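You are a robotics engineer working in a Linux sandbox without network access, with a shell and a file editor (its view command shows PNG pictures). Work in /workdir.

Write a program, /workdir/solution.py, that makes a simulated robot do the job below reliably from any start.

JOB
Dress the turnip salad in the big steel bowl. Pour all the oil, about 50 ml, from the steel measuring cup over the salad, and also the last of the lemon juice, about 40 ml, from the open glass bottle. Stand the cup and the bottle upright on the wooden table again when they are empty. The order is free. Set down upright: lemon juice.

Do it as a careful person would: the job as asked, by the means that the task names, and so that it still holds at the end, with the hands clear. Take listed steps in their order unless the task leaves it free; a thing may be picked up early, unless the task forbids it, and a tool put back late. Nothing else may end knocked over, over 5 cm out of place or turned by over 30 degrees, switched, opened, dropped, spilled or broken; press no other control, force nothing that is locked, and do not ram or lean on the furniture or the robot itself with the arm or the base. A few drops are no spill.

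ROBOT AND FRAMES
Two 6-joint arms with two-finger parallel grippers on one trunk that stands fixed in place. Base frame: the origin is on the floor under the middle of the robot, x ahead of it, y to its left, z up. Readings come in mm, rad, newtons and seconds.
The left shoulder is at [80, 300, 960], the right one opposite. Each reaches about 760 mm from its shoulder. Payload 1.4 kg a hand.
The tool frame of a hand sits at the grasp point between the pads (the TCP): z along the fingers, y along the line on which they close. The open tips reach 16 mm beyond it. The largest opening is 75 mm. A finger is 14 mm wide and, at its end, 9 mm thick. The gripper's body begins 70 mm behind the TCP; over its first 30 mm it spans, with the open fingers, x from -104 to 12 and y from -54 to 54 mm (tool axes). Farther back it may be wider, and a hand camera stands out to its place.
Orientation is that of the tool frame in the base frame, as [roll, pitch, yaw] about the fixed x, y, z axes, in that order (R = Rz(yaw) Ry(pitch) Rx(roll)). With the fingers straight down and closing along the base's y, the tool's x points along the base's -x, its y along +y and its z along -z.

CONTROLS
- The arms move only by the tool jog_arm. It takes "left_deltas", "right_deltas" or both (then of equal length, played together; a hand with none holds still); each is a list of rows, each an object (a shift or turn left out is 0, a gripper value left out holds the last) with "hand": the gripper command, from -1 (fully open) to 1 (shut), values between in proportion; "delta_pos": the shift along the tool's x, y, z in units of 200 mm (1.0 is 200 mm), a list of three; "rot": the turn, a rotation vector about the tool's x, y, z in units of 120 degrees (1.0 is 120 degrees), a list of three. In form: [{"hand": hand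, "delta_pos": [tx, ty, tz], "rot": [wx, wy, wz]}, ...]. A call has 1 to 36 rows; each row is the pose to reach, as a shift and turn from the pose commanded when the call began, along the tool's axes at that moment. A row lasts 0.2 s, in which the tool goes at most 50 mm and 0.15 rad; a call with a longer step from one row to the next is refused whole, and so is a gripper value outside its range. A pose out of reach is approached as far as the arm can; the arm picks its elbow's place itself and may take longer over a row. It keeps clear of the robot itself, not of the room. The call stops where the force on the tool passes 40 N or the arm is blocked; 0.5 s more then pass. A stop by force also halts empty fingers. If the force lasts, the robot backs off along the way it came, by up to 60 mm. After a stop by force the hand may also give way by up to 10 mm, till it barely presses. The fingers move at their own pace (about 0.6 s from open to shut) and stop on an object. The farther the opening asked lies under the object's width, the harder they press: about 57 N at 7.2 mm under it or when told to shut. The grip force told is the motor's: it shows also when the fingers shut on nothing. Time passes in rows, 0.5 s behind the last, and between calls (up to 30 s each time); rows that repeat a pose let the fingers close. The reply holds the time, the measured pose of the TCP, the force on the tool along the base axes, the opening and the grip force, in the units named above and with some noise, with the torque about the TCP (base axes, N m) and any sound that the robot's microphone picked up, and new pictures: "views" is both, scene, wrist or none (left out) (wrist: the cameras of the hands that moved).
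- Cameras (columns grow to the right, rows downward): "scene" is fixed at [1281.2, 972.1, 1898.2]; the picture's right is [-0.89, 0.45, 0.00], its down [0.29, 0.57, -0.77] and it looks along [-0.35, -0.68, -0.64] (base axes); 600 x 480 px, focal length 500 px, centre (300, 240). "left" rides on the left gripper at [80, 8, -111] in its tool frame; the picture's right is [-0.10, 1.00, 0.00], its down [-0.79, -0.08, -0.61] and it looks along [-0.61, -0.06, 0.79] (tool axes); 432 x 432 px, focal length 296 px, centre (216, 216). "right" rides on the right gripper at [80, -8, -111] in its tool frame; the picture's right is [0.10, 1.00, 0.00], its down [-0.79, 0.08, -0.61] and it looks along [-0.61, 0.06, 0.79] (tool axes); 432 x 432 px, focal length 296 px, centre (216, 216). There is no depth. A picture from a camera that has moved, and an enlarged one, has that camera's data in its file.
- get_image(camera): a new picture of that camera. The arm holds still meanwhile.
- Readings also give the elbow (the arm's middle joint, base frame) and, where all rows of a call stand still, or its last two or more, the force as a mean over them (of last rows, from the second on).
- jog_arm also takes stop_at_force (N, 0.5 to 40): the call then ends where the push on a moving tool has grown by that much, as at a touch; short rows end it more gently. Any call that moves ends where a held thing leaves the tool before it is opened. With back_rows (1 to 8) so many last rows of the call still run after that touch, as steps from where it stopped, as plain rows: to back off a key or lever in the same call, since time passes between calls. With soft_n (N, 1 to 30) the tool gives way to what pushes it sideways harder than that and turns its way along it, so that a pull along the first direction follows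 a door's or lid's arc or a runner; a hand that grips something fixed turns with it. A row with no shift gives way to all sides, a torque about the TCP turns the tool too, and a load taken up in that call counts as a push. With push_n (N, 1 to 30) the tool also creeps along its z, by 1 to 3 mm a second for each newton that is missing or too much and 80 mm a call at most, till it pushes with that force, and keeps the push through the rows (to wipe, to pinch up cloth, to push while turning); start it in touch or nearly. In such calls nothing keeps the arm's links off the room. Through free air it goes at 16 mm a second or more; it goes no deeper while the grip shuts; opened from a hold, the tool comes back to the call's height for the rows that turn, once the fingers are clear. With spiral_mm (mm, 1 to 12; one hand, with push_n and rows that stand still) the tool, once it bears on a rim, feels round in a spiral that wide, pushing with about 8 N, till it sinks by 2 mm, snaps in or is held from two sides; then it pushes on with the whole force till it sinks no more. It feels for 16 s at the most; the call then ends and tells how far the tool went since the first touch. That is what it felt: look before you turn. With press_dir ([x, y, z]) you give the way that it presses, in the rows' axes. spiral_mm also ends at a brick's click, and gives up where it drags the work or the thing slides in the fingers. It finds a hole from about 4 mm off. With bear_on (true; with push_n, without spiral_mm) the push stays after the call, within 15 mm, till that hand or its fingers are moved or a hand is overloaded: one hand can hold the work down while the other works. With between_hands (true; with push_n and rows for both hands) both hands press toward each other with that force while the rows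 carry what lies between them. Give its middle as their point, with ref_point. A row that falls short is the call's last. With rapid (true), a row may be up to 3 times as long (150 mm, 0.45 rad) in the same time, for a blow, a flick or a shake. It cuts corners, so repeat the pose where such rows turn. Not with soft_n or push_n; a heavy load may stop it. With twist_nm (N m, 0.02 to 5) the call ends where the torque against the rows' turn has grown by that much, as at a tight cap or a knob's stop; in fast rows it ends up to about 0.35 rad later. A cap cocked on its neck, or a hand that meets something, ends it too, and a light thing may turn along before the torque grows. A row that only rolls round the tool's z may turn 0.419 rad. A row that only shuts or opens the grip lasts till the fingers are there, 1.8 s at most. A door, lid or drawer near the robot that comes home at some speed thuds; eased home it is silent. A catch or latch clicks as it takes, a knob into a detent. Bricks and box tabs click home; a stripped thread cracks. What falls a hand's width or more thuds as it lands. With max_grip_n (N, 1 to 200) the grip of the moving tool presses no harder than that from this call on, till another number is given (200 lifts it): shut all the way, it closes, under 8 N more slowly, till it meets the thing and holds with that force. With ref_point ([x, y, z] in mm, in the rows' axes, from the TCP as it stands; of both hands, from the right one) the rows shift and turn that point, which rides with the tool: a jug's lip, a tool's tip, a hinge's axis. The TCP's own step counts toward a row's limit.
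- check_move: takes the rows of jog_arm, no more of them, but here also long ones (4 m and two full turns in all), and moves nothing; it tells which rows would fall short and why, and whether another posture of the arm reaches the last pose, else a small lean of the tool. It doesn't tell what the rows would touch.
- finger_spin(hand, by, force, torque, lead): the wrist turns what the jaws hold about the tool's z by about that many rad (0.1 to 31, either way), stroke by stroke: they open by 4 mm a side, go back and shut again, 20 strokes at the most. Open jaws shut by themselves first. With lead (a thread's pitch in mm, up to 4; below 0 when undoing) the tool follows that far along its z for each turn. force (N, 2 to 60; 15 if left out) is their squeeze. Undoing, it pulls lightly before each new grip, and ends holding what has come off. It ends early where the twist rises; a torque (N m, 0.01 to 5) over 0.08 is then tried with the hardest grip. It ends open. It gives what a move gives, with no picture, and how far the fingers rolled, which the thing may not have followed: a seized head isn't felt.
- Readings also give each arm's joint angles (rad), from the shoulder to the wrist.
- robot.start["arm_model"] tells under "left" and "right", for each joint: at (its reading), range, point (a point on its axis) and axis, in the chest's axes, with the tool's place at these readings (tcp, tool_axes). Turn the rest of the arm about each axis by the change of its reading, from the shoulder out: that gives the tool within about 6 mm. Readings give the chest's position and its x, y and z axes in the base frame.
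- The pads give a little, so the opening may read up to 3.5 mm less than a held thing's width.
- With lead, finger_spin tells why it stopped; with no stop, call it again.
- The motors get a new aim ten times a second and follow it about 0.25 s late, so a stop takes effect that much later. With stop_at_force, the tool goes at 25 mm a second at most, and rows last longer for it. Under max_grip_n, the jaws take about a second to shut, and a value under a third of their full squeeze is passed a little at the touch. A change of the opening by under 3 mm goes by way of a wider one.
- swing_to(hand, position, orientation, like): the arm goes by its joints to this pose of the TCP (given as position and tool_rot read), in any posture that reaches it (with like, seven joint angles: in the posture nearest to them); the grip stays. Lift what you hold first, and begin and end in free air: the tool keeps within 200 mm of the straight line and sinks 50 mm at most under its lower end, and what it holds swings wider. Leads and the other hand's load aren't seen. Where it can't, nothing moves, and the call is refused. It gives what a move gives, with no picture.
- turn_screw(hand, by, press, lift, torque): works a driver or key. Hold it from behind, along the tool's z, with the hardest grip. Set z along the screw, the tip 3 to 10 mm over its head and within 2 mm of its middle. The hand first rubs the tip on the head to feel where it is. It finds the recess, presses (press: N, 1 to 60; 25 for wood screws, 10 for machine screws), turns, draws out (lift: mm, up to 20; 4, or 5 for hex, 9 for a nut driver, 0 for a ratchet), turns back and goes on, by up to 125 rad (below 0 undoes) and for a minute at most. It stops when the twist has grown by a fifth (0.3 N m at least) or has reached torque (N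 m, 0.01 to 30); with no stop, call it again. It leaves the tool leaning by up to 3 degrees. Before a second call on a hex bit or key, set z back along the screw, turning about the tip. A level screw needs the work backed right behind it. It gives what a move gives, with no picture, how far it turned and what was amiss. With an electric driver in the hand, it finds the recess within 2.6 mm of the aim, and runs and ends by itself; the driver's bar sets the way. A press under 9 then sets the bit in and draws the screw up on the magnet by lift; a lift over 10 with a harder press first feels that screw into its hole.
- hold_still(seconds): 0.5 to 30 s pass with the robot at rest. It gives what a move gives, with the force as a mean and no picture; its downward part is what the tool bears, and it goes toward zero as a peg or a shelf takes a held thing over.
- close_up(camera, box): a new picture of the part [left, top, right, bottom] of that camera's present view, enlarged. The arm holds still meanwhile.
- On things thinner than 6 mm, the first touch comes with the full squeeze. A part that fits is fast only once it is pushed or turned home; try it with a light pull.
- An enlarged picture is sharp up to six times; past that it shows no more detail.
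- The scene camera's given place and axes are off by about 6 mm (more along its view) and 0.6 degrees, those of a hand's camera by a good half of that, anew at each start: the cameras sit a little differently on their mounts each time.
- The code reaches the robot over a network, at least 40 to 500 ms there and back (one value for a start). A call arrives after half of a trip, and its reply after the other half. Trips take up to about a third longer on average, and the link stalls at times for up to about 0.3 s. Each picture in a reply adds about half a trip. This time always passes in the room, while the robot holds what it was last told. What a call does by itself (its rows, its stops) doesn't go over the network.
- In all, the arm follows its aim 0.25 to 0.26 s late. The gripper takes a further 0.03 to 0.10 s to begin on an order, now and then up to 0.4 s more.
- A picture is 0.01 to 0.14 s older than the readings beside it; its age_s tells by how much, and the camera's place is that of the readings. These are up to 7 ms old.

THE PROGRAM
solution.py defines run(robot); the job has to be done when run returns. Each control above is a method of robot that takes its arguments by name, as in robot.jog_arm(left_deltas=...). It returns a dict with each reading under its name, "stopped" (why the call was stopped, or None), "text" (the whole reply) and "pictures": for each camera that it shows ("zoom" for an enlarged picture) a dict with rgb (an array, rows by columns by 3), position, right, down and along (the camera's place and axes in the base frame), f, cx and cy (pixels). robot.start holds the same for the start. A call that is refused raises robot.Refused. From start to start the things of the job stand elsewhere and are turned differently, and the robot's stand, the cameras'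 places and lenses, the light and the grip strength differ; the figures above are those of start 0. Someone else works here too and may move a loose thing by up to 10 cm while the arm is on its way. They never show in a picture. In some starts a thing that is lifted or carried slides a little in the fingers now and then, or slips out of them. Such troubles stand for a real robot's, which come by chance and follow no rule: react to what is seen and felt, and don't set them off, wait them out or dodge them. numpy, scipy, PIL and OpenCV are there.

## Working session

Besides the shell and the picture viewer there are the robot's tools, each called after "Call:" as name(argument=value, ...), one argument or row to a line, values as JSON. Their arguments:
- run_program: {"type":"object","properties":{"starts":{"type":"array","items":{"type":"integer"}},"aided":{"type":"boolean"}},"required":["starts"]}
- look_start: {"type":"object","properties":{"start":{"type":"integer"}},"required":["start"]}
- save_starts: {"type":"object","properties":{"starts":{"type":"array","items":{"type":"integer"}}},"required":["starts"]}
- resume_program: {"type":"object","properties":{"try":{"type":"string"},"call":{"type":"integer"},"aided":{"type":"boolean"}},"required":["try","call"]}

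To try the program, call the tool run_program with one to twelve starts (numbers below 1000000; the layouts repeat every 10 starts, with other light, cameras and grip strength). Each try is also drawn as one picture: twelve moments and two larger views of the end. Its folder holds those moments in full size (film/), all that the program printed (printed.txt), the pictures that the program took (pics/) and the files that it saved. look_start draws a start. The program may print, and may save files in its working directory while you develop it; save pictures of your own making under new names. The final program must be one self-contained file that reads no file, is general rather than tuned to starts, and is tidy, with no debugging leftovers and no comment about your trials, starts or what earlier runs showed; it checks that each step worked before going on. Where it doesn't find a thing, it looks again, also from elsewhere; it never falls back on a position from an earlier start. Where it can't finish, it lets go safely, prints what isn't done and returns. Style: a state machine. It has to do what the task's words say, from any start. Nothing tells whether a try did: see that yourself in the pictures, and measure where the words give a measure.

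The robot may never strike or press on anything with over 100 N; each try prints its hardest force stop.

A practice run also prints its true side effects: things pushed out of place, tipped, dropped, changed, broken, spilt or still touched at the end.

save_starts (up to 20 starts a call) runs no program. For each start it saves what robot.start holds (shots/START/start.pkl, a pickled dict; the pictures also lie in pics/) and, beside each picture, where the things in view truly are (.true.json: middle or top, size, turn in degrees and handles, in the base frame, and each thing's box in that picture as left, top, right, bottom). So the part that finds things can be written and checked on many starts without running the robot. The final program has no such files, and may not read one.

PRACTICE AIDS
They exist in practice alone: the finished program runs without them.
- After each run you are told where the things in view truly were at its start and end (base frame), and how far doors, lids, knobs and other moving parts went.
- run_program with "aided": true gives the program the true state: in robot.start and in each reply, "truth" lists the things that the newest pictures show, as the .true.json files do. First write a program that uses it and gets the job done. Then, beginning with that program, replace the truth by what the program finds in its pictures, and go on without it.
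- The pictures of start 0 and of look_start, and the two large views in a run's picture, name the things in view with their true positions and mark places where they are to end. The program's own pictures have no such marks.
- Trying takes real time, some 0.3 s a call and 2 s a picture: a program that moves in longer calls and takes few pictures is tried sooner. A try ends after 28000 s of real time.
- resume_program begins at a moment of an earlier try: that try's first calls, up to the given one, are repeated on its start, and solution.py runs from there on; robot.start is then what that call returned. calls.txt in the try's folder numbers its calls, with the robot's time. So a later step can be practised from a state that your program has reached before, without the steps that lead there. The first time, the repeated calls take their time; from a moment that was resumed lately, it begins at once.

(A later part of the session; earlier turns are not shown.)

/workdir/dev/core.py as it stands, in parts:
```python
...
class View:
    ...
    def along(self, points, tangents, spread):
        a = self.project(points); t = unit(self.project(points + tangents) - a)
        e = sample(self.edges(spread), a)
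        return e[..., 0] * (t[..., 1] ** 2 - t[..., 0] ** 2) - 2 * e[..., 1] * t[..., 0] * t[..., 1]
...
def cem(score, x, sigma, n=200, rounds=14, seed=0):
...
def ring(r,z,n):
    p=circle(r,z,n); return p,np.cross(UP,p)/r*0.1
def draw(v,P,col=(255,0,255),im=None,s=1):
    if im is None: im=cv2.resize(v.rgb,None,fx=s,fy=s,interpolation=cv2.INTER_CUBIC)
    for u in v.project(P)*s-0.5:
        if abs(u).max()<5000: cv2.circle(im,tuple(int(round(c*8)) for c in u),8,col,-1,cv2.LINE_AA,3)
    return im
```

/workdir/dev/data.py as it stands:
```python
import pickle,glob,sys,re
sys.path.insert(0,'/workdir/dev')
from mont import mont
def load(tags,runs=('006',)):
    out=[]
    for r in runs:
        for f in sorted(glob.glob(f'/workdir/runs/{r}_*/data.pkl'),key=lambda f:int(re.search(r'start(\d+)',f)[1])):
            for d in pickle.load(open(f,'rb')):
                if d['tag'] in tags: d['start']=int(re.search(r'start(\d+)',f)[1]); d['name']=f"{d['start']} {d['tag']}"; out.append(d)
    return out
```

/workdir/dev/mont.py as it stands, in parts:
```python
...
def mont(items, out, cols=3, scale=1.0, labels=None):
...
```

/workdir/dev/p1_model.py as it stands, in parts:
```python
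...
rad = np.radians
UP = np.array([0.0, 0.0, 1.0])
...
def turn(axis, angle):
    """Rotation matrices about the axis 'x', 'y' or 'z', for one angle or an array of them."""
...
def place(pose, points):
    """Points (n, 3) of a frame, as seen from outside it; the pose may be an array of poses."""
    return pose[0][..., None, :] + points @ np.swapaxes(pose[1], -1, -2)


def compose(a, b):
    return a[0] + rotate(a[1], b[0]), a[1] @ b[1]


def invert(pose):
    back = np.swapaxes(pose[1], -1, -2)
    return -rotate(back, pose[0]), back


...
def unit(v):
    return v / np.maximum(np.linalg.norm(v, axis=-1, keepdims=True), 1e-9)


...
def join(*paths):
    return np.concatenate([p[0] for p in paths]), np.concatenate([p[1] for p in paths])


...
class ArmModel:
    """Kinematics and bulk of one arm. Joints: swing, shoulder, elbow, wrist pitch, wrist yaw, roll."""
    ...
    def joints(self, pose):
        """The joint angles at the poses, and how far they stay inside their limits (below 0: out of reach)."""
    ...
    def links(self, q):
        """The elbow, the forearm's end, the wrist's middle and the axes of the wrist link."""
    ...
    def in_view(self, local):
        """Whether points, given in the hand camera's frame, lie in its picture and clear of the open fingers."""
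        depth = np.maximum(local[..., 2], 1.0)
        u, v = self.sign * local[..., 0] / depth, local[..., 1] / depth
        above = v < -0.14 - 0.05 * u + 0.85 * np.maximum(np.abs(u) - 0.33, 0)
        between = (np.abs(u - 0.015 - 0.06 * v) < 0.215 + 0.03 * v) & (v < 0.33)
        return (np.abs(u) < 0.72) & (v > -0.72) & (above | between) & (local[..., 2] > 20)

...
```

View /workdir/v/a.png

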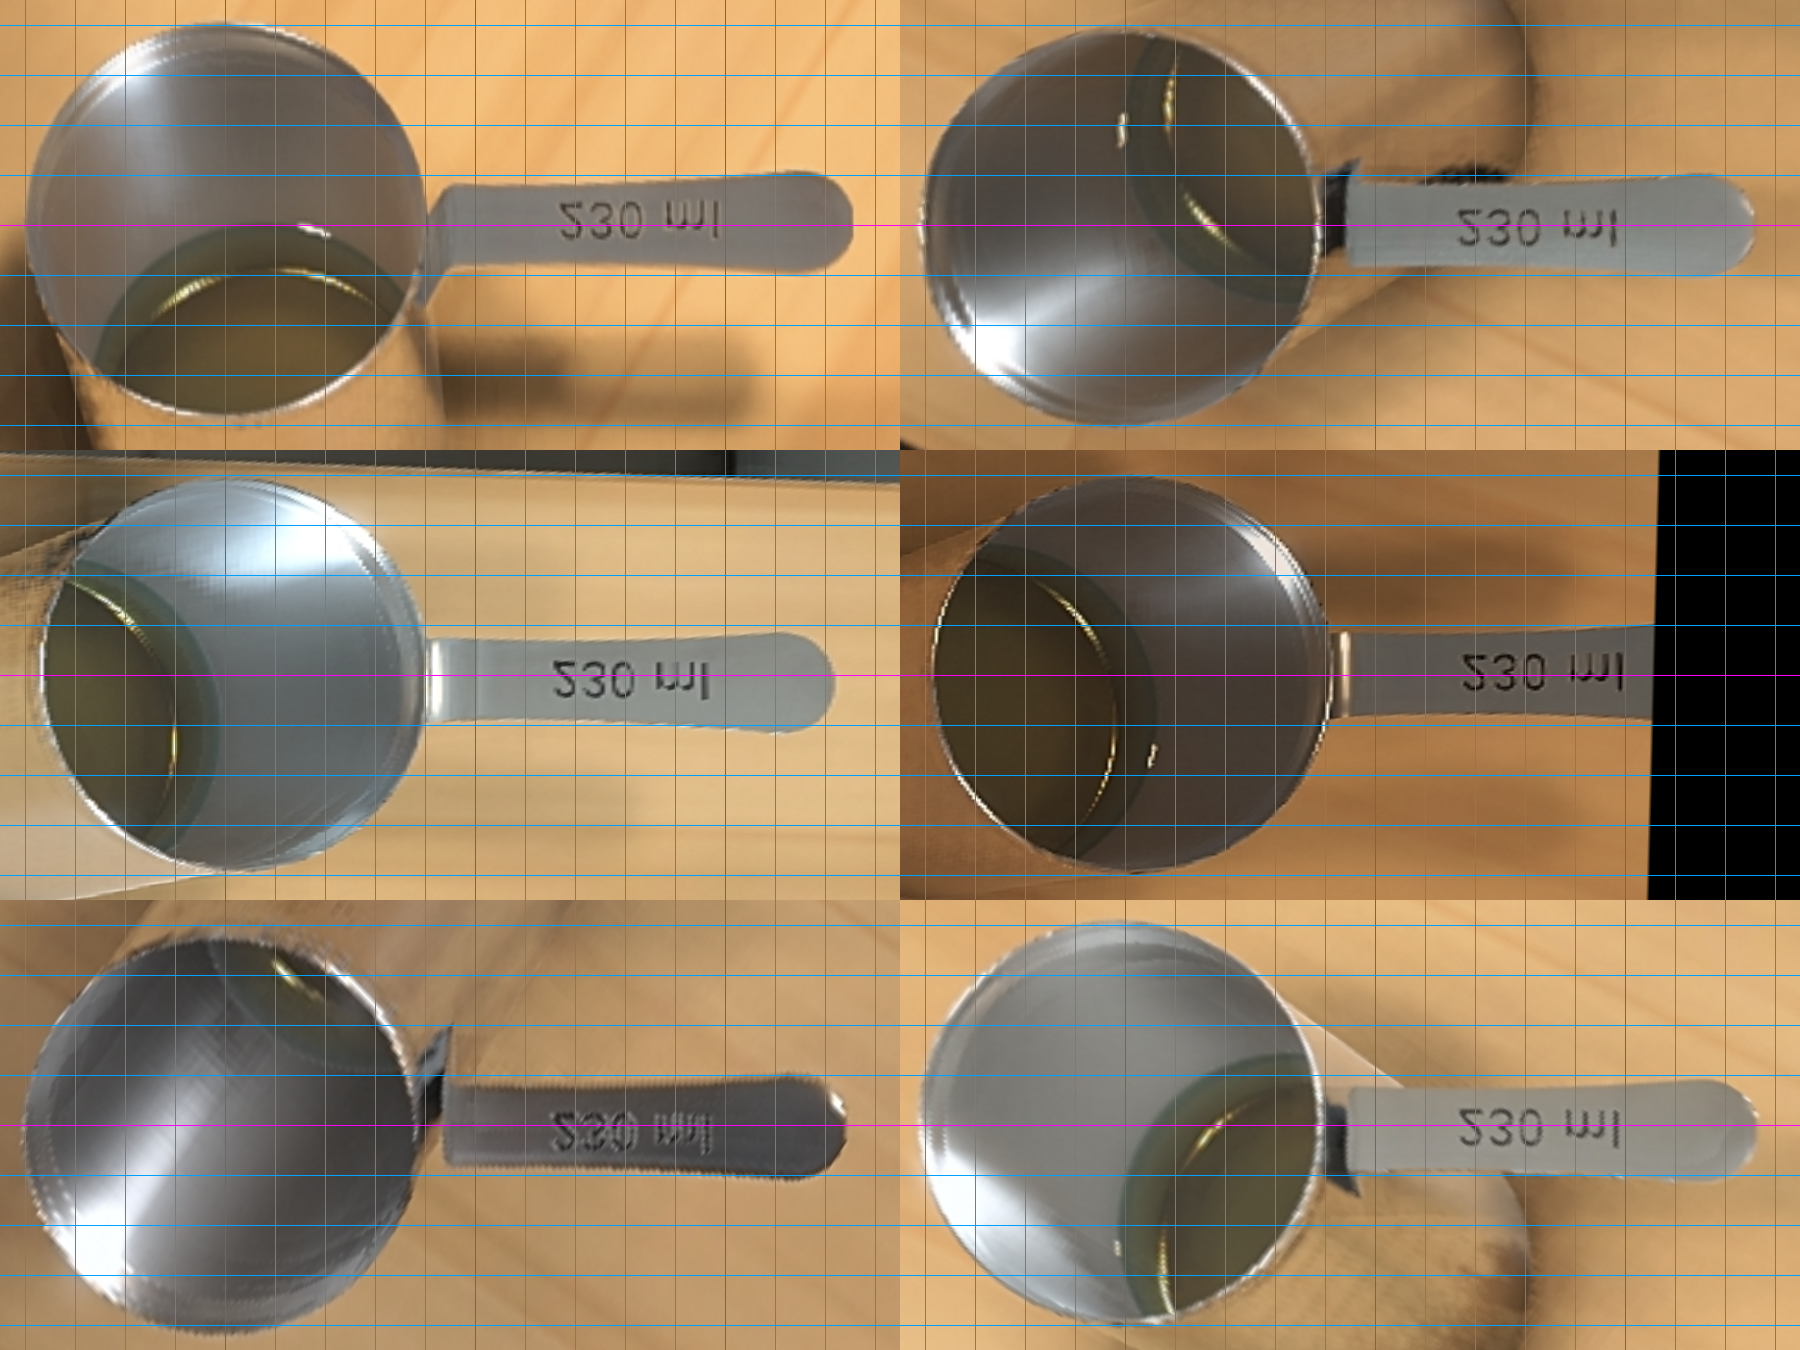

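View /workdir/v/b.png

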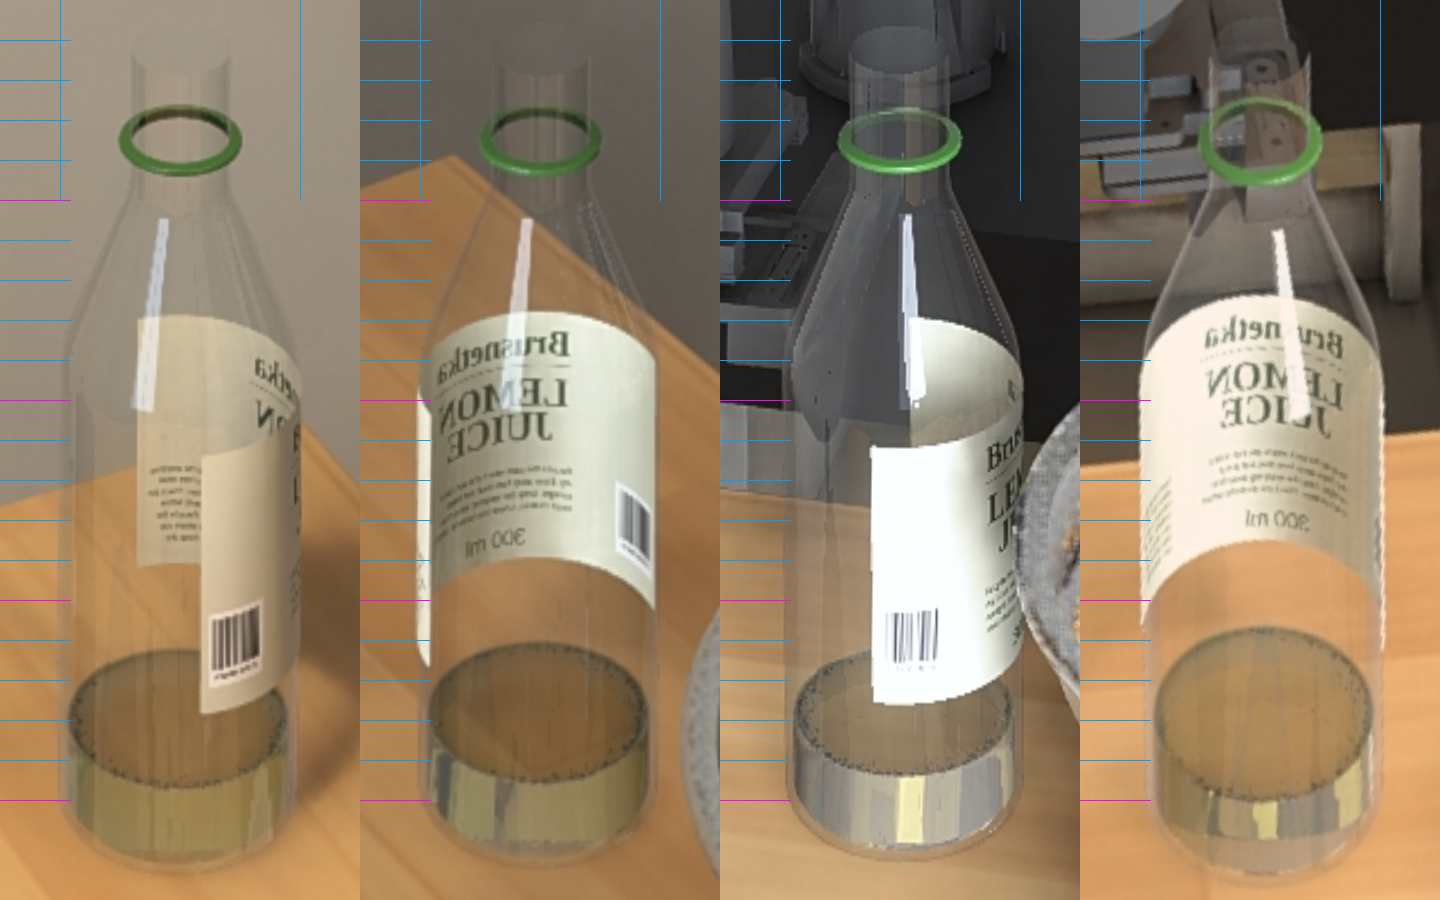

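```bash
cd /workdir/dev; cat > m3.py <<'EOF'
from core import *
def poly(P,n):
    P=np.array(P,float); s=np.r_[0,np.cumsum(np.linalg.norm(np.diff(P,axis=0),axis=1))]; u=(np.arange(n)+.5)/n*s[-1]
    f=lambda u:np.stack([np.interp(u,s,P[:,k]) for k in range(3)],-1)
    return f(u),(f(u+.05)-f(u-.05))
a=rad(np.arange(90,-91,-15))
H=[(48,8.2),(80,8.2),(100,9.2)]+list(zip(115.2+10.1*np.cos(a),10.1*np.sin(a)))+[(100,-9.2),(80,-8.2),(48,-8.2)]
cupm=join(ring(39.3,51.5,64),poly([(x,y,50) for x,y in H],48))
bowlm=ring(122,124.5,96)
botm=join(ring(15.5,165,32),ring(27.3,21,32),ring(27.3,3.5,32))
ims=[];lab=[];res=[]
for d in load(['overm','closem','prem','hbowl','overb','closeb','preb']):
    v=View(d['pic']); arm=ArmModel(d['side']); tag=d['tag']
    M,pose=(cupm,d['cup']) if tag[-1]=='m' else (bowlm,(d['bowl'],np.eye(3))) if tag=='hbowl' else (botm,d['bottle'])
    W=place(pose,M[0]); T=M[1]@pose[1].T; tcp=d['tool'][0]
    def world(X):
        R=Rotation.from_rotvec(rad(X[:,3:])).as_matrix()   # true tool = R * read tool, shifted by X[:3]
        return tcp+(W-tcp-X[:,None,:3])@R, T@R
    def sc(X,sp):
        P,t=world(X); vis=arm.in_view((P-v.pose[0])@v.pose[1])
        return (np.tanh(v.along(P,t,sp))*vis).mean(-1)-0.002*((X[:,:3]/7)**2).sum(1)-0.002*((X[:,3:]/3.5)**2).sum(1)
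    rs=np.random.default_rng(0); X=rs.standard_normal((20000,6))*[6,6,6,3,3,3]; s=sc(X,3)
    out=[]
    for i in np.argsort(-s)[:4]:
        x,_=cem(lambda X:sc(X,2),X[i],[3,3,3,1,1,1],rounds=12); out.append(cem(lambda X:sc(X,0.7),x,[1,1,1,.4,.4,.4],rounds=16))
    x,s=max(out,key=lambda o:o[1]); q=arm.joints(d['tool'])[0]
    print('%-10s %-5s'%(d['name'],d['side']),x[:3],x[3:],'%.2f'%s,'tool-frame rot',x[3:]@d['tool'][1],'q',np.degrees(q).round())
    res.append((d['start'],tag,d['side'],x,s,d['tool']))
    ims.append(draw(v,world(x[None])[0][0][::2])); lab.append(d['name'])
pickle.dump(res,open('camerr.pkl','wb'))
mont(ims[:24],'/workdir/v/a.png',6,0.75,lab)
EOF
time python m3.py
```

```text
0 hbowl    left  [ 5.   4.9 -6.9] [-0.2  3.4  0. ] 0.78 tool-frame rot [ 1.3  2.6 -1.7] q [-36.   9.  73.  46.  -0.  -0.]
0 overm    left  [ 3.   2.4 -7.1] [-2.3  2.3  0.5] 0.89 tool-frame rot [ 1.8  2.  -1.9] q [-9.  9. 69. 66. -1. -1.]
0 closem   left  [ 2.5  0.7 -6.5] [-2.6  3.   0.9] 0.69 tool-frame rot [ 1.7  1.3 -3.5] q [-3. 43. 59. 31. 20. 18.]
0 prem     left  [ 1.2  4.7 -6.7] [-1.8  2.5  1.7] 0.58 tool-frame rot [ 0.5  1.2 -3.3] q [-4. 50. 44. 38. 20. 18.]
0 hbowl    right [-12.3 -10.5 -12.1] [-0.7  5.8 -4.9] 0.80 tool-frame rot [2.7 5.7 4.3] q [25. -7. 91. 46.  1.  1.]
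0 overb    right [  5.6  -2.4 -12.4] [ 2.3  6.8 -1.1] 0.47 tool-frame rot [-0.1  7.1  1.4] q [-10.   4.  66.  73.   1.   1.]
0 closeb   right [  4.2  -3.4 -27.6] [3.3 4.3 4. ] 0.53 tool-frame rot [-4.5  4.9  0.8] q [-13.  -2. 132. -19.  -1.  -0.]
0 preb     right [  5.   -5.1 -27.5] [3.  4.1 4. ] 0.53 tool-frame rot [-4.5  4.7  0.6] q [-13.   1. 129. -20.  -0.  -0.]
1 hbowl    left  [-0.4 -2.8 -2.9] [ 4.5  0.1 -1. ] 0.74 tool-frame rot [-1.6  2.6  3.5] q [-34.  -7.  90.  46.  -1.  -0.]
1 overm    left  [ 2.4 -1.  -0. ] [ 1.6  2.9 -5.1] 0.88 tool-frame rot [1.  2.6 5.4] q [ 6.  1. 71. 76. -1. -2.]
1 closem   left  [-3.5 -0.5 -5.1] [ 0.7  5.8 -4.3] 0.75 tool-frame rot [-0.3  1.9  7. ] q [  2.  33.  73.  44. -43. -51.]
1 prem     left  [-3.  -5.  -4.5] [ 1.5  5.6 -4.2] 0.66 tool-frame rot [-0.4  1.1  7.1] q [  3.  35.  67.  47. -42. -50.]
1 hbowl    right [ 0.6 -2.2  1.9] [ 0.   0.1 -0.9] 0.83 tool-frame rot [0.6 0.  0.6] q [ 32. -10.  92.  47.   0.   0.]
1 overb    right [ 4.6  4.4 -0.8] [ 0.4  0.6 -2.8] 0.51 tool-frame rot [1.1 0.5 2.6] q [ 9. 18. 55. 75.  1.  1.]
1 closeb   right [ 0.5 -1.2  0.7] [1.3 0.7 1.5] 0.66 tool-frame rot [-1.9  0.6  0.7] q [  6.  -6. 135. -18.   0.   0.]
1 preb     right [ 0.5 -3.8  0.9] [1.4 0.6 2.2] 0.65 tool-frame rot [-2.6  0.4  0.6] q [  7.  -2. 133. -20.   1.   0.]
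2 hbowl    left  [ 0.4  1.5 -6.6] [ 0.4  2.2 -0. ] 0.85 tool-frame rot [ 0.5  2.1 -0.6] q [-30.  10.  72.  47.  -0.  -0.]
2 overm    left  [-0.9 -6.4  0.3] [-0.2  2.5  1.3] 0.89 tool-frame rot [-0.3  2.5 -1.3] q [-6.  2. 72. 80. -1. -2.]
2 closem   left  [ 1.7  2.8 -3.1] [-0.8  2.   0.6] 0.88 tool-frame rot [-1.4  1.6  0.8] q [-21.  30.  69.  77. -49. -85.]
2 prem     left  [ 2.   3.1 -3.7] [-0.6  1.9  0.7] 0.88 tool-frame rot [-1.5  1.3  0.6] q [-22.  31.  69.  75. -50. -85.]
2 hbowl    right [-1.9 -7.7 -5.4] [ 0.8  3.7 -1.5] 0.81 tool-frame rot [-0.3  3.   2.8] q [28.  5. 78. 45.  1.  1.]
2 overb    right [ 5.   0.8 -2.8] [ 0.9  4.1 -2.3] 0.46 tool-frame rot [-0.9  3.5  3.3] q [  3.   9.  65.  75. -10. -18.]
2 closeb   right [ -0.5   4.  -11.7] [ 3.1  2.8 -5.7] 0.63 tool-frame rot [4.1 2.4 5.2] q [  9. -16. 143. -16.   2.   1.]
2 preb     right [  0.8  -4.7 -11.4] [ 2.4  2.8 -0.1] 0.62 tool-frame rot [-0.8  2.5  2.5] q [ 10. -12. 141. -19.   4.   1.]
3 hbowl    left  [ -5.9   8.8 -17.7] [2.3 2.3 2.3] 0.73 tool-frame rot [-2.   3.3 -1.1] q [-40.   4.  79.  46.  -1.  -0.]
3 overm    left  [-4.5  0.4  0.6] [2.6 4.8 0.7] 0.90 tool-frame rot [-1.7  5.2 -0. ] q [-14.   0.  74.  80.  -1.  -2.]
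3 closem   left  [-3.3  4.1 -7.6] [ 1.4  4.2 -0.9] 0.79 tool-frame rot [ 3.3  1.7 -2.5] q [-4. 27. 80. 62. 49. 77.]
3 prem     left  [-3.1  7.5 -8. ] [ 1.2  3.7 -0.5] 0.70 tool-frame rot [ 2.7  1.4 -2.5] q [-6. 27. 76. 65. 49. 75.]
3 hbowl    right [-11.3  -3.8  -2.8] [ 1.6  0.6 -0.2] 0.84 tool-frame rot [-0.9 -0.2  1.5] q [ 26. -15.  95.  47.   1.   1.]
3 overb    right [ 3.2 -6.1 -1.7] [3.3 1.2 2.3] 0.58 tool-frame rot [-3.6  2.1 -0.5] q [-15.   7.  69.  73.   1.   1.]
3 closeb   right [-2.   0.4 -3. ] [ 2.1 -0.1  2.1] 0.71 tool-frame rot [-2.7  0.5  1.1] q [-17. -17. 144. -16.   1.   0.]
3 preb     right [-2.7 -2.  -3.6] [ 2.1 -0.3  2.7] 0.70 tool-frame rot [-3.3  0.4  1. ] q [-16. -12. 141. -19.   1.   0.]
4 hbowl    left  [-3.5  2.7 -2.5] [-0.3  2.5  2.2] 0.73 tool-frame rot [-0.5  1.6 -2.8] q [-43.   2.  81.  45.  -1.  -0.]
4 overm    left  [-4.  -6.9 -4.3] [-0.8  0.3  3. ] 0.88 tool-frame rot [-0.9  0.3 -2.9] q [-3. -3. 76. 76. -1. -2.]
4 closem   left  [-0.7  4.6 -2.3] [-1.  -0.   1.5] 0.78 tool-frame rot [-0.9  0.9 -1.3] q [-21.  33.  69.  73. -49. -83.]
4 prem     left  [-1.2  1.7 -2.2] [-1.   0.2  1.2] 0.85 tool-frame rot [-0.7  1.  -1. ] q [-18.  34.  67.  70. -49. -78.]
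4 hbowl    right [-2.4 -5.4  7.3] [ 1.3 -2.2 -1.4] 0.79 tool-frame rot [ 0.9 -2.5  1.1] q [ 24. -22. 100.  51.   1.   1.]
4 overb    right [ 9.5 -5.7  4.3] [-0.8  0.2  0.8] 0.46 tool-frame rot [ 0.3  0.2 -1.1] q [ 2. 12. 62. 73.  1.  1.]
4 closeb   right [-1.6 -4.1  4.2] [1.  0.6 1.3] 0.59 tool-frame rot [-1.6  0.2  0.6] q [-17.  -2. 129. -11. -38. -16.]
4 preb     right [-5.   2.2  3.8] [ 1.3 -0.2 -4.9] 0.67 tool-frame rot [ 4.2 -0.8  2.7] q [-15.   1. 129. -14. -36. -15.]
5 hbowl    left  [ 2.8  0.1 -3. ] [ 2.  -4.3 -0.1] 0.73 tool-frame rot [-2.6 -2.   3.4] q [-41.  -6.  89.  46.  -1.  -1.]
5 overm    left  [ 2.9 -0.6  4.4] [ 4.   0.1 -2.2] 0.86 tool-frame rot [-2.5  0.3  3.8] q [-5.  6. 67. 80. -1. -1.]
5 closem   left  [-0.  -7.5 -3.6] [ 3.3 -2.1 -2.4] 0.74 tool-frame rot [-0.   2.7  3.7] q [ 5. 35. 70. 65. 49. 76.]
5 prem     left  [ 0.6 -2.6 -3. ] [ 3.1 -1.9 -2.1] 0.64 tool-frame rot [-0.1  2.5  3.3] q [ 4. 35. 65. 68. 49. 74.]
5 hbowl    right [-4.8  5.4 10.8] [-2.4 -4.3  1.7] 0.83 tool-frame rot [ 1.2 -2.7 -4.3] q [ 30. -21. 100.  50.   1.   1.]
5 overb    right [ 7.6 10.8  4.3] [-2.  -1.3 -2.4] 0.44 tool-frame rot [ 3.  -1.2  1. ] q [ 7. 12. 62. 74.  1.  1.]
5 closeb   right [-4.4  1.6  9.5] [-4.1 -3.8 -0.8] 0.54 tool-frame rot [ 2.6 -1.8 -4.6] q [-11.  -7. 135. -14. -32. -13.]
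5 preb     right [-11.1  -6.8   0.4] [-2.8 -5.4  1. ] 0.55 tool-frame rot [ 0.8 -3.8 -4.9] q [ -8.  -2. 133. -17. -30. -12.]
6 hbowl    left  [  1.2   5.5 -13.8] [ 4.4  2.7 -1.6] 0.78 tool-frame rot [-0.1  4.7  2.7] q [-34.   1.  82.  45.  -0.  -1.]
6 overm    left  [-1.4 -4.3 -3.4] [ 0.6  4.9 -3.2] 0.88 tool-frame rot [0.9 4.9 3.2] q [ 1. -3. 75. 77. -1. -2.]
6 closem   left  [-1.5 -5.2 -9.6] [ 0.1  1.8 -2.1] 0.83 tool-frame rot [2.4 1.2 0.4] q [ 9. 25. 87. 34. 39. 43.]
6 prem     left  [-3.  -1.4 -9.2] [ 0.6  1.3 -1.4] 0.69 tool-frame rot [1.4 1.3 0.5] q [ 8. 27. 81. 38. 39. 42.]
6 hbowl    right [-4.3  1.8  6.9] [ 2.5  0.3 -2.1] 0.82 tool-frame rot [ 0.1 -0.9  3.1] q [28. -6. 88. 46.  0.  0.]
6 overb    right [7.  6.2 2.3] [ 1.9  0.9 -3.7] 0.67 tool-frame rot [0.2 0.3 4.3] q [ -2.  -4.  79.  74. -10. -18.]
6 closeb   right [-2.   1.4  6.1] [ 3.1 -0.4 -1.1] 0.62 tool-frame rot [-0.1 -0.7  3.3] q [  0. -33. 152.  -7.  -6.  -3.]
6 preb     right [-1.4 -0.9  6.5] [ 3.1 -0.1  0.5] 0.67 tool-frame rot [-1.6 -0.4  2.7] q [  3. -27. 152. -14.  -3.  -1.]
7 hbowl    left  [-2.6  4.7  8.1] [ 0.9 -3.2 -2.3] 0.77 tool-frame rot [ 0.2 -2.2  3.4] q [-33.   0.  83.  45.  -0.  -0.]
7 overm    left  [-3.4 -2.3  6.1] [ 1.8 -2.7 -2.2] 0.87 tool-frame rot [-0.9 -2.2  3.1] q [-15.   3.  69.  76.  -1.  -2.]
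7 closem   left  [-4.5 -7.9  5.3] [ 1.9 -1.7 -1.1] 0.83 tool-frame rot [ 0.9 -2.5  0.7] q [-20.  35.  66.  56. -45. -59.]
7 prem     left  [-4.7 -9.8  5.5] [ 1.9 -1.6 -1.3] 0.66 tool-frame rot [ 0.9 -2.5  0.9] q [-18.  38.  62.  55. -45. -55.]
7 hbowl    right [-5.  -1.   0.5] [1.1 0.6 0.9] 0.81 tool-frame rot [-1.5  0.   0.4] q [30. -5. 88. 45.  1.  1.]
7 overb    right [0.6 1.3 0.2] [2.9 1.2 0.3] 0.54 tool-frame rot [-2.8  0.4  1.4] q [16.  3. 73. 73.  1.  1.]
7 closeb   right [-4.1 -1.7  4.1] [4.3 0.7 1. ] 0.54 tool-frame rot [-1.9 -3.3  2.2] q [-16.   8. 111.  26. -65. -52.]
7 preb     right [-2.2 -6.8  6.3] [2.5 1.7 4. ] 0.59 tool-frame rot [-4.7 -1.3  1.2] q [-12.   9. 115.  16. -64. -46.]
8 hbowl    left  [-2.8 10.7 -7.6] [3.3 1.8 0.4] 0.74 tool-frame rot [-1.3  3.3  1.1] q [-35.  -4.  87.  45.  -1.  -0.]
8 overm    left  [-5.2 -4.2  1.7] [1.9 3.7 0.5] 0.88 tool-frame rot [-2.   3.7  0.4] q [-1. -5. 79. 81. -1. -2.]
8 closem   left  [ 0.9  3.3 -4.6] [-0.2  1.2 -0.3] 0.77 tool-frame rot [ 1.   0.1 -0.8] q [11. 22. 84. 69. 49. 86.]
8 prem     left  [ 1.1  6.5 -4.8] [-0.4  1.2 -0.1] 0.71 tool-frame rot [ 0.8 -0.1 -0.9] q [ 9. 23. 83. 69. 50. 83.]
8 hbowl    right [-0.  -1.5  0.5] [-1.6  1.6 -0.9] 0.84 tool-frame rot [1.1 2.2 0.1] q [ 31. -10.  93.  46.   1.   1.]
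8 overb    right [ 2.   3.6 -0.8] [ 0.9  2.2 -2.6] 0.44 tool-frame rot [0.  1.8 3. ] q [ -2.  12.  62.  76. -10. -18.]
8 closeb   right [ 2.9 -4.7 -2.6] [0.2 2.1 0.5] 0.63 tool-frame rot [-0.7  2.1  0.2] q [  0. -14. 141. -17.  -5.  -2.]
8 preb     right [ 3.7 -4.4 -3. ] [-0.6  2.2  0.5] 0.63 tool-frame rot [-0.3  2.3 -0.5] q [  2.  -8. 139. -21.  -4.  -1.]
10 hbowl   left  [ 5.   2.1 -7.4] [0.1 3.4 0.4] 0.79 tool-frame rot [ 0.9  2.8 -1.7] q [-36.   9.  74.  46.  -0.  -0.]
10 overm   left  [ 1.8  0.3 -7.1] [-2.1  2.3  0.8] 0.90 tool-frame rot [ 1.4  2.1 -2. ] q [-8. 10. 68. 67. -1. -1.]
10 closem  left  [ -6.   27.5 -14.7] [-3.6 -5.7  2.4] 0.66 tool-frame rot [-1.8 -6.8 -1.7] q [-3. 44. 60. 30. 20. 18.]
10 prem    left  [ 2.6  2.7 -7.5] [-2.1  2.9  1.1] 0.59 tool-frame rot [ 1.2  1.4 -3.2] q [-4. 50. 44. 38. 20. 18.]
10 hbowl   right [-13.   -9.1  -1.1] [-0.7  5.8 -3.9] 0.76 tool-frame rot [2.  5.6 3.7] q [24. -8. 91. 45.  1.  0.]
10 overb   right [ 1.4 -1.1 -4.7] [2.5 4.7 0.1] 0.48 tool-frame rot [-1.3  5.2  0.8] q [-10.   4.  65.  74.   1.   1.]
10 closeb  right [  2.6   7.1 -18.9] [ 3.4  3.9 -0. ] 0.67 tool-frame rot [-0.8  4.6  2.3] q [-14.  -2. 132. -19.  -1.  -0.]
10 preb    right [  3.    4.2 -19.7] [3.1 3.3 0.4] 0.64 tool-frame rot [-1.2  3.9  2.1] q [-13.   1. 129. -21.  -0.  -0.]
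11 hbowl   left  [-3.6 -1.7 -6.5] [ 4.7 -0.2  0.1] 0.76 tool-frame rot [-2.6  2.4  3.1] q [-35.  -7.  90.  46.  -1.  -1.]
11 overm   left  [ 0.7 -1.7 -1.6] [ 2.8  3.5 -5.3] 0.89 tool-frame rot [0.1 3.1 6.2] q [ 6.  1. 71. 76. -1. -1.]
11 closem  left  [-7.  -0.7 -8.4] [ 1.1  5.8 -4. ] 0.67 tool-frame rot [-0.6  1.5  6.9] q [  2.  33.  74.  44. -42. -51.]
11 prem    left  [-7.  -5.  -8.3] [ 1.8  6.2 -4.1] 0.68 tool-frame rot [-0.9  1.1  7.5] q [  3.  35.  67.  48. -42. -50.]
11 hbowl   right [-0.9 -0.7 -0.3] [ 0.7  1.1 -1.2] 0.83 tool-frame rot [0.2 0.6 1.7] q [32. -9. 92. 47.  1.  1.]
11 overb   right [ 3.4 -2.5 -3.2] [1.8 1.2 0.8] 0.53 tool-frame rot [-2.   1.   0.4] q [ 8. 18. 54. 76.  1.  1.]
11 closeb  right [ 1.2  6.3 -2.4] [ 1.9  0.3 -3.2] 0.66 tool-frame rot [2.3 0.  3. ] q [  6.  -6. 136. -18.   0.   0.]
11 preb    right [ 1.8 -4.7 -1.8] [1.9 0.6 3.7] 0.63 tool-frame rot [-4.1  0.4  0.5] q [  7.  -2. 133. -21.   1.   0.]
12 hbowl   left  [-6.   3.4 -7.1] [-0.1  1.4  3.1] 0.79 tool-frame rot [-1.9  1.1 -2.6] q [-31.  10.  72.  46.  -0.  -0.]
12 overm   left  [-1.6 -2.6  4.9] [0.6 2.5 1.2] 0.87 tool-frame rot [-0.9  2.6 -0.8] q [-5.  2. 73. 80. -1. -2.]
12 closem  left  [-3.3  5.  -4.4] [0.1 0.7 1.3] 0.85 tool-frame rot [-1.4  0.2 -0.3] q [-21.  31.  68.  77. -49. -85.]
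12 prem    left  [-4.1  4.  -1.9] [-0.8  2.1  0.2] 0.83 tool-frame rot [-1.2  1.6  1. ] q [-22.  31.  71.  75. -50. -86.]
12 hbowl   right [-7.3 -8.2 -2.4] [-0.5  3.8 -1. ] 0.82 tool-frame rot [-0.   3.6  1.6] q [27.  5. 78. 46.  1.  0.]
12 overb   right [ 6.   1.3 -4.8] [ 0.9  5.1 -1. ] 0.47 tool-frame rot [-1.9  4.3  2.3] q [  3.   9.  65.  76. -10. -17.]
12 closeb  right [  2.1  -9.7 -12.9] [2.4 3.5 5.7] 0.66 tool-frame rot [-6.3  3.2  0.5] q [  9. -16. 143. -16.   2.   1.]
12 preb    right [  0.9  -3.4 -13.4] [1.9 3.1 0.9] 0.65 tool-frame rot [-1.6  2.9  1.8] q [ 10. -12. 142. -20.   3.   1.]
real	2m45.778s
user	2m17.981s
sys	0m29.586s
```

View /workdir/v/a.png

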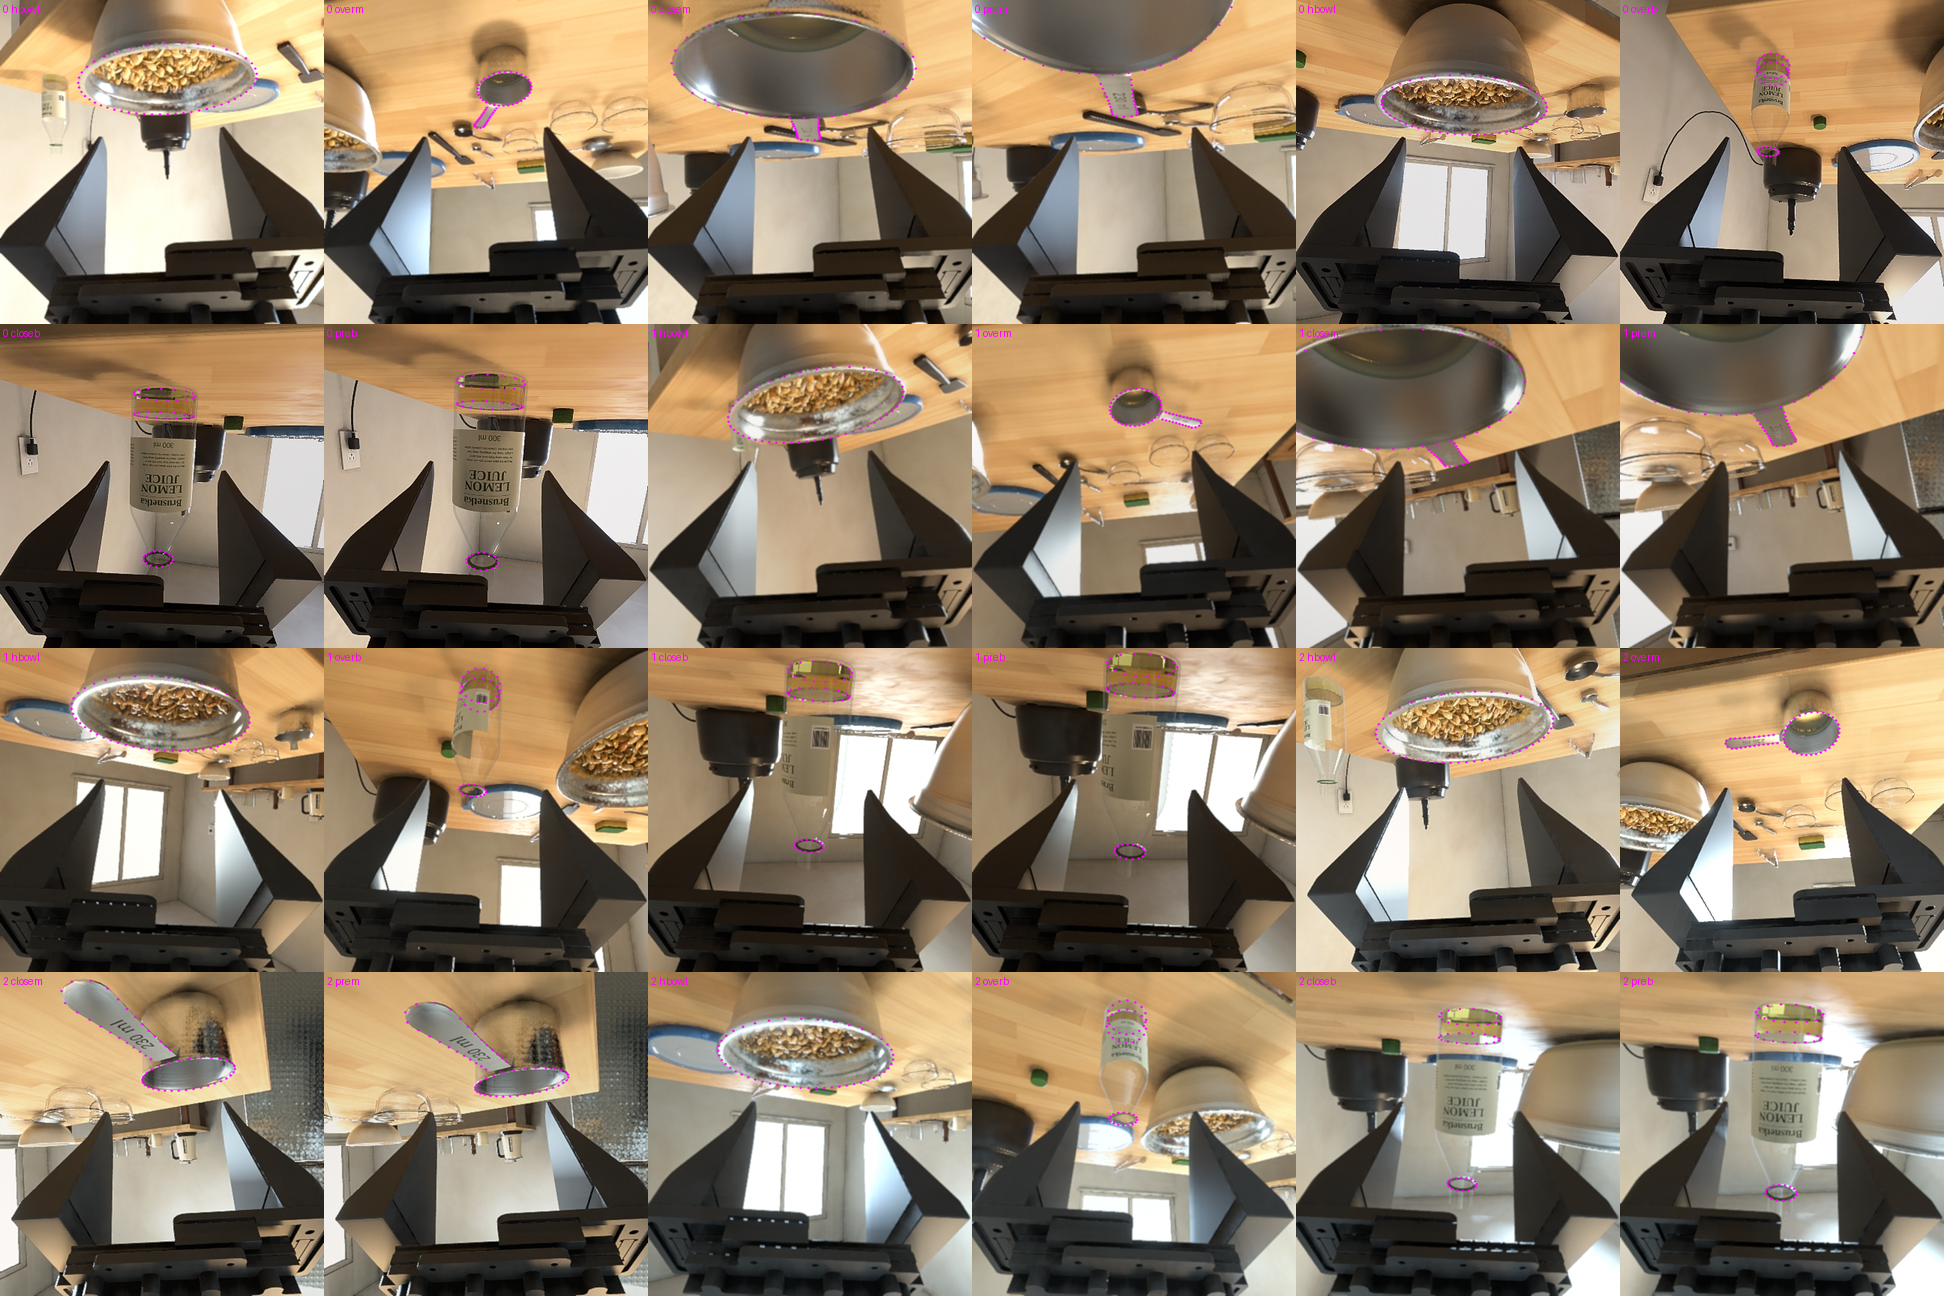

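```bash
cd /workdir/dev; cat > m4.py <<'EOF'
from core import *
res=pickle.load(open('camerr.pkl','rb')); D=load(['overm','closem','prem','hbowl','overb','closeb','preb'])
obs={}
for r,d in zip(res,D):
    st,tag,side,x,s,tool=r
    if (st,tag) in ((10,'closem'),) : continue
    ref=d['cup'][0]+50*UP if tag[-1]=='m' else d['bowl']+124*UP if tag=='hbowl' else d['bottle'][0]+(80 if tag!='overb' else 140)*UP
    R=Rotation.from_rotvec(rad(x[3:])).as_matrix()
    app=tool[0]+(ref-tool[0]-x[:3])@R
    obs.setdefault((st,side),[]).append((tag,tool,ref,app,R))
def model(arm,tool,dq,mount,k):
    q=arm.joints(tool)[0]; el,end,wr,ax=arm.links(q); com=tool[0]+tool[1]@[-30,0,-110]
    sw=turn('z',q[0]); lev=lambda p:((com-p)@sw[:,0])/300
    g=np.array([0,k[0]*lev(arm.base),k[1]*lev(el),k[2]*lev(end),k[3]*np.cross(com-wr,-UP)@ax[:,0]/300,0])
    t=arm.pose(q+rad(dq+g)); t0=arm.pose(q)
    true=compose(t,compose(invert(t0),tool))
    cam=compose(compose(true,arm.camera),(mount[:3],Rotation.from_rotvec(rad(mount[3:])).as_matrix()))
    return cam,compose(tool,arm.camera),true
def resid(p,key,k,sq=1.5):
    arm=ArmModel(key[1]); out=[p[:6]/sq,p[6:9]/2,p[9:]/.35]
    for tag,tool,ref,app,R in obs[key]:
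        cam,cam0,_=model(arm,tool,p[:6],p[6:],k)
        M=compose(cam0,invert(cam)); e=place(M,ref[None])[0]-app; ray=unit(app-cam0[0]); dist=np.linalg.norm(app-cam0[0])
        out+= [(e-(e@ray)*ray)/1.5,[(e@ray)/(1+dist*0.012)]]
        w=np.degrees(Rotation.from_matrix(R@M[1]).as_rotvec())
        out.append(w/np.array([1,1,1 if tag[-1]=='m' else 1e3])/(1.5 if tag in('hbowl','overb') else .8))
    return np.concatenate(out)
keys=list(obs)
def total(k,show=False):
    T=0
    for key in keys:
        f=optimize.least_squares(resid,np.zeros(12),args=(key,k),loss='soft_l1'); T+=f.cost
        if show: print(key,'dq',f.x[:6],'mount',f.x[6:],'cost %.1f'%f.cost,'max',np.abs(f.fun[12:]).max().round(1))
    return T
print(total(np.zeros(4),True))
for k in ([.5,0,0,0],[0,.5,0,0],[0,0,1,0],[0,0,0,2],[.3,.3,.5,1]): print(k,total(np.array(k)))
EOF
time python m4.py
```

```text
(0, 'left') dq [ 0.9  0.5  0.   1.2  1.6 -1.5] mount [ 0.9  0.7  5.   0.2  0.1 -0.1] cost 9.2 max 1.6
(0, 'right') dq [ 0.3  3.6 -1.2  2.3  0.8  2.7] mount [ 0.3 -0.8  0.8  0.1 -0.1  0. ] cost 23.3 max 9.1
(1, 'left') dq [-0.2  1.  -0.7  1.4  0.5  5.1] mount [-0.4  2.  -0.2  0.2 -0.1  0.1] cost 13.3 max 4.0
(1, 'right') dq [ 0.3  0.3 -0.2 -0.1  1.   1.6] mount [ 0.2  0.9  0.1  0.  -0.1  0. ] cost 3.7 max 1.2
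(2, 'left') dq [ 0.7  1.1 -0.8  1.5  0.6 -0.4] mount [-3.   1.6  0.2  0.2 -0.2 -0. ] cost 4.4 max 1.0
(2, 'right') dq [-1.2  1.4 -0.1  0.9 -1.1  2.4] mount [-0.1  0.9  0.4 -0.  -0.1  0. ] cost 7.5 max 2.1
(3, 'left') dq [ 0.5  2.3 -1.8  3.8 -0.6  1. ] mount [ 1.7  2.1 -0.6  0.1 -0.  -0.1] cost 11.3 max 2.4
(3, 'right') dq [-0.4 -0.   0.4  0.2 -1.1  1.5] mount [ 0.   0.3 -0.   0.   0.   0.1] cost 4.2 max 1.8
(4, 'left') dq [ 0.6  0.1  0.4  0.4  0.4 -1.5] mount [-1.   0.4 -0.6  0.1 -0.1 -0. ] cost 4.3 max 1.7
(4, 'right') dq [ 0.5 -0.7  0.9 -1.4  2.   2.5] mount [ 0.9  1.9 -0.4 -0.2 -0.   0. ] cost 9.5 max 3.0
(5, 'left') dq [-1.1 -0.2  0.  -0.2 -2.9  2.2] mount [-0.9  0.4  1.9 -0.1 -0.   0.1] cost 7.9 max 2.0
(5, 'right') dq [-0.  -0.8  0.7 -2.2 -0.5 -3.8] mount [ 0.7  0.2 -1.3 -0.2  0.1 -0.1] cost 14.7 max 3.7
(6, 'left') dq [ 0.3  1.2 -0.5  2.8  1.   3. ] mount [0.8 1.2 3.8 0.2 0.1 0.1] cost 17.7 max 4.5
(6, 'right') dq [-0.3 -0.6 -0.2 -0.  -0.5  2.8] mount [-0.4  1.1 -0.  -0.  -0.   0.1] cost 3.9 max 2.1
(7, 'left') dq [-1.1 -0.6  0.4 -1.5 -1.1  1.8] mount [ 1.2 -1.4 -4.5 -0.4  0.2  0.1] cost 7.9 max 1.3
(7, 'right') dq [-1.  -0.2  0.1  0.4 -2.5  1.3] mount [ 0.7  1.2 -0.1 -0.2  0.   0. ] cost 4.8 max 1.7
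(8, 'left') dq [ 0.9  1.6 -1.   2.3  0.4  2. ] mount [ 1.9  0.6 -0.2  0.2  0.2  0.1] cost 10.4 max 2.5
(8, 'right') dq [-0.5  1.1 -1.1  1.6 -0.2 -0.2] mount [-0.4  1.4  1.1  0.  -0.1 -0. ] cost 5.1 max 2.0
(10, 'left') dq [ 0.9  0.5  0.3  0.9  1.6 -1.4] mount [ 1.   0.6  4.5  0.2  0.1 -0.1] cost 7.2 max 1.7
(10, 'right') dq [ 0.8  2.7 -1.   2.   0.7  2.6] mount [ 0.3  0.7 -0.2  0.1 -0.1  0. ] cost 24.0 max 9.6
(11, 'left') dq [-0.3  0.9 -0.1  1.1  0.1  5.4] mount [ 0.2  0.8 -1.3  0.1 -0.   0.1] cost 12.8 max 4.1
(11, 'right') dq [-0.   0.3 -0.1  0.1  0.   1.9] mount [ 0.2 -0.3  0.5  0.1 -0.   0. ] cost 3.3 max 1.1
(12, 'left') dq [ 0.9  0.6  0.   0.8  0.5 -0.1] mount [ 0.1  1.6 -1.6  0.1  0.   0. ] cost 7.4 max 1.7
(12, 'right') dq [-0.7  1.5 -0.1  1.  -0.7  2.2] mount [ 0.3  0.7  0.7 -0.  -0.1  0. ] cost 9.6 max 3.0
227.4310603253198
[0.5, 0, 0, 0] 227.75869128994378
[0, 0.5, 0, 0] 226.7441921232256
[0, 0, 1, 0] 222.90002998365
[0, 0, 0, 2] 228.44543240705295
[0.3, 0.3, 0.5, 1] 224.24422772798098
real	1m8.706s
user	1m7.786s
sys	0m0.204s
```

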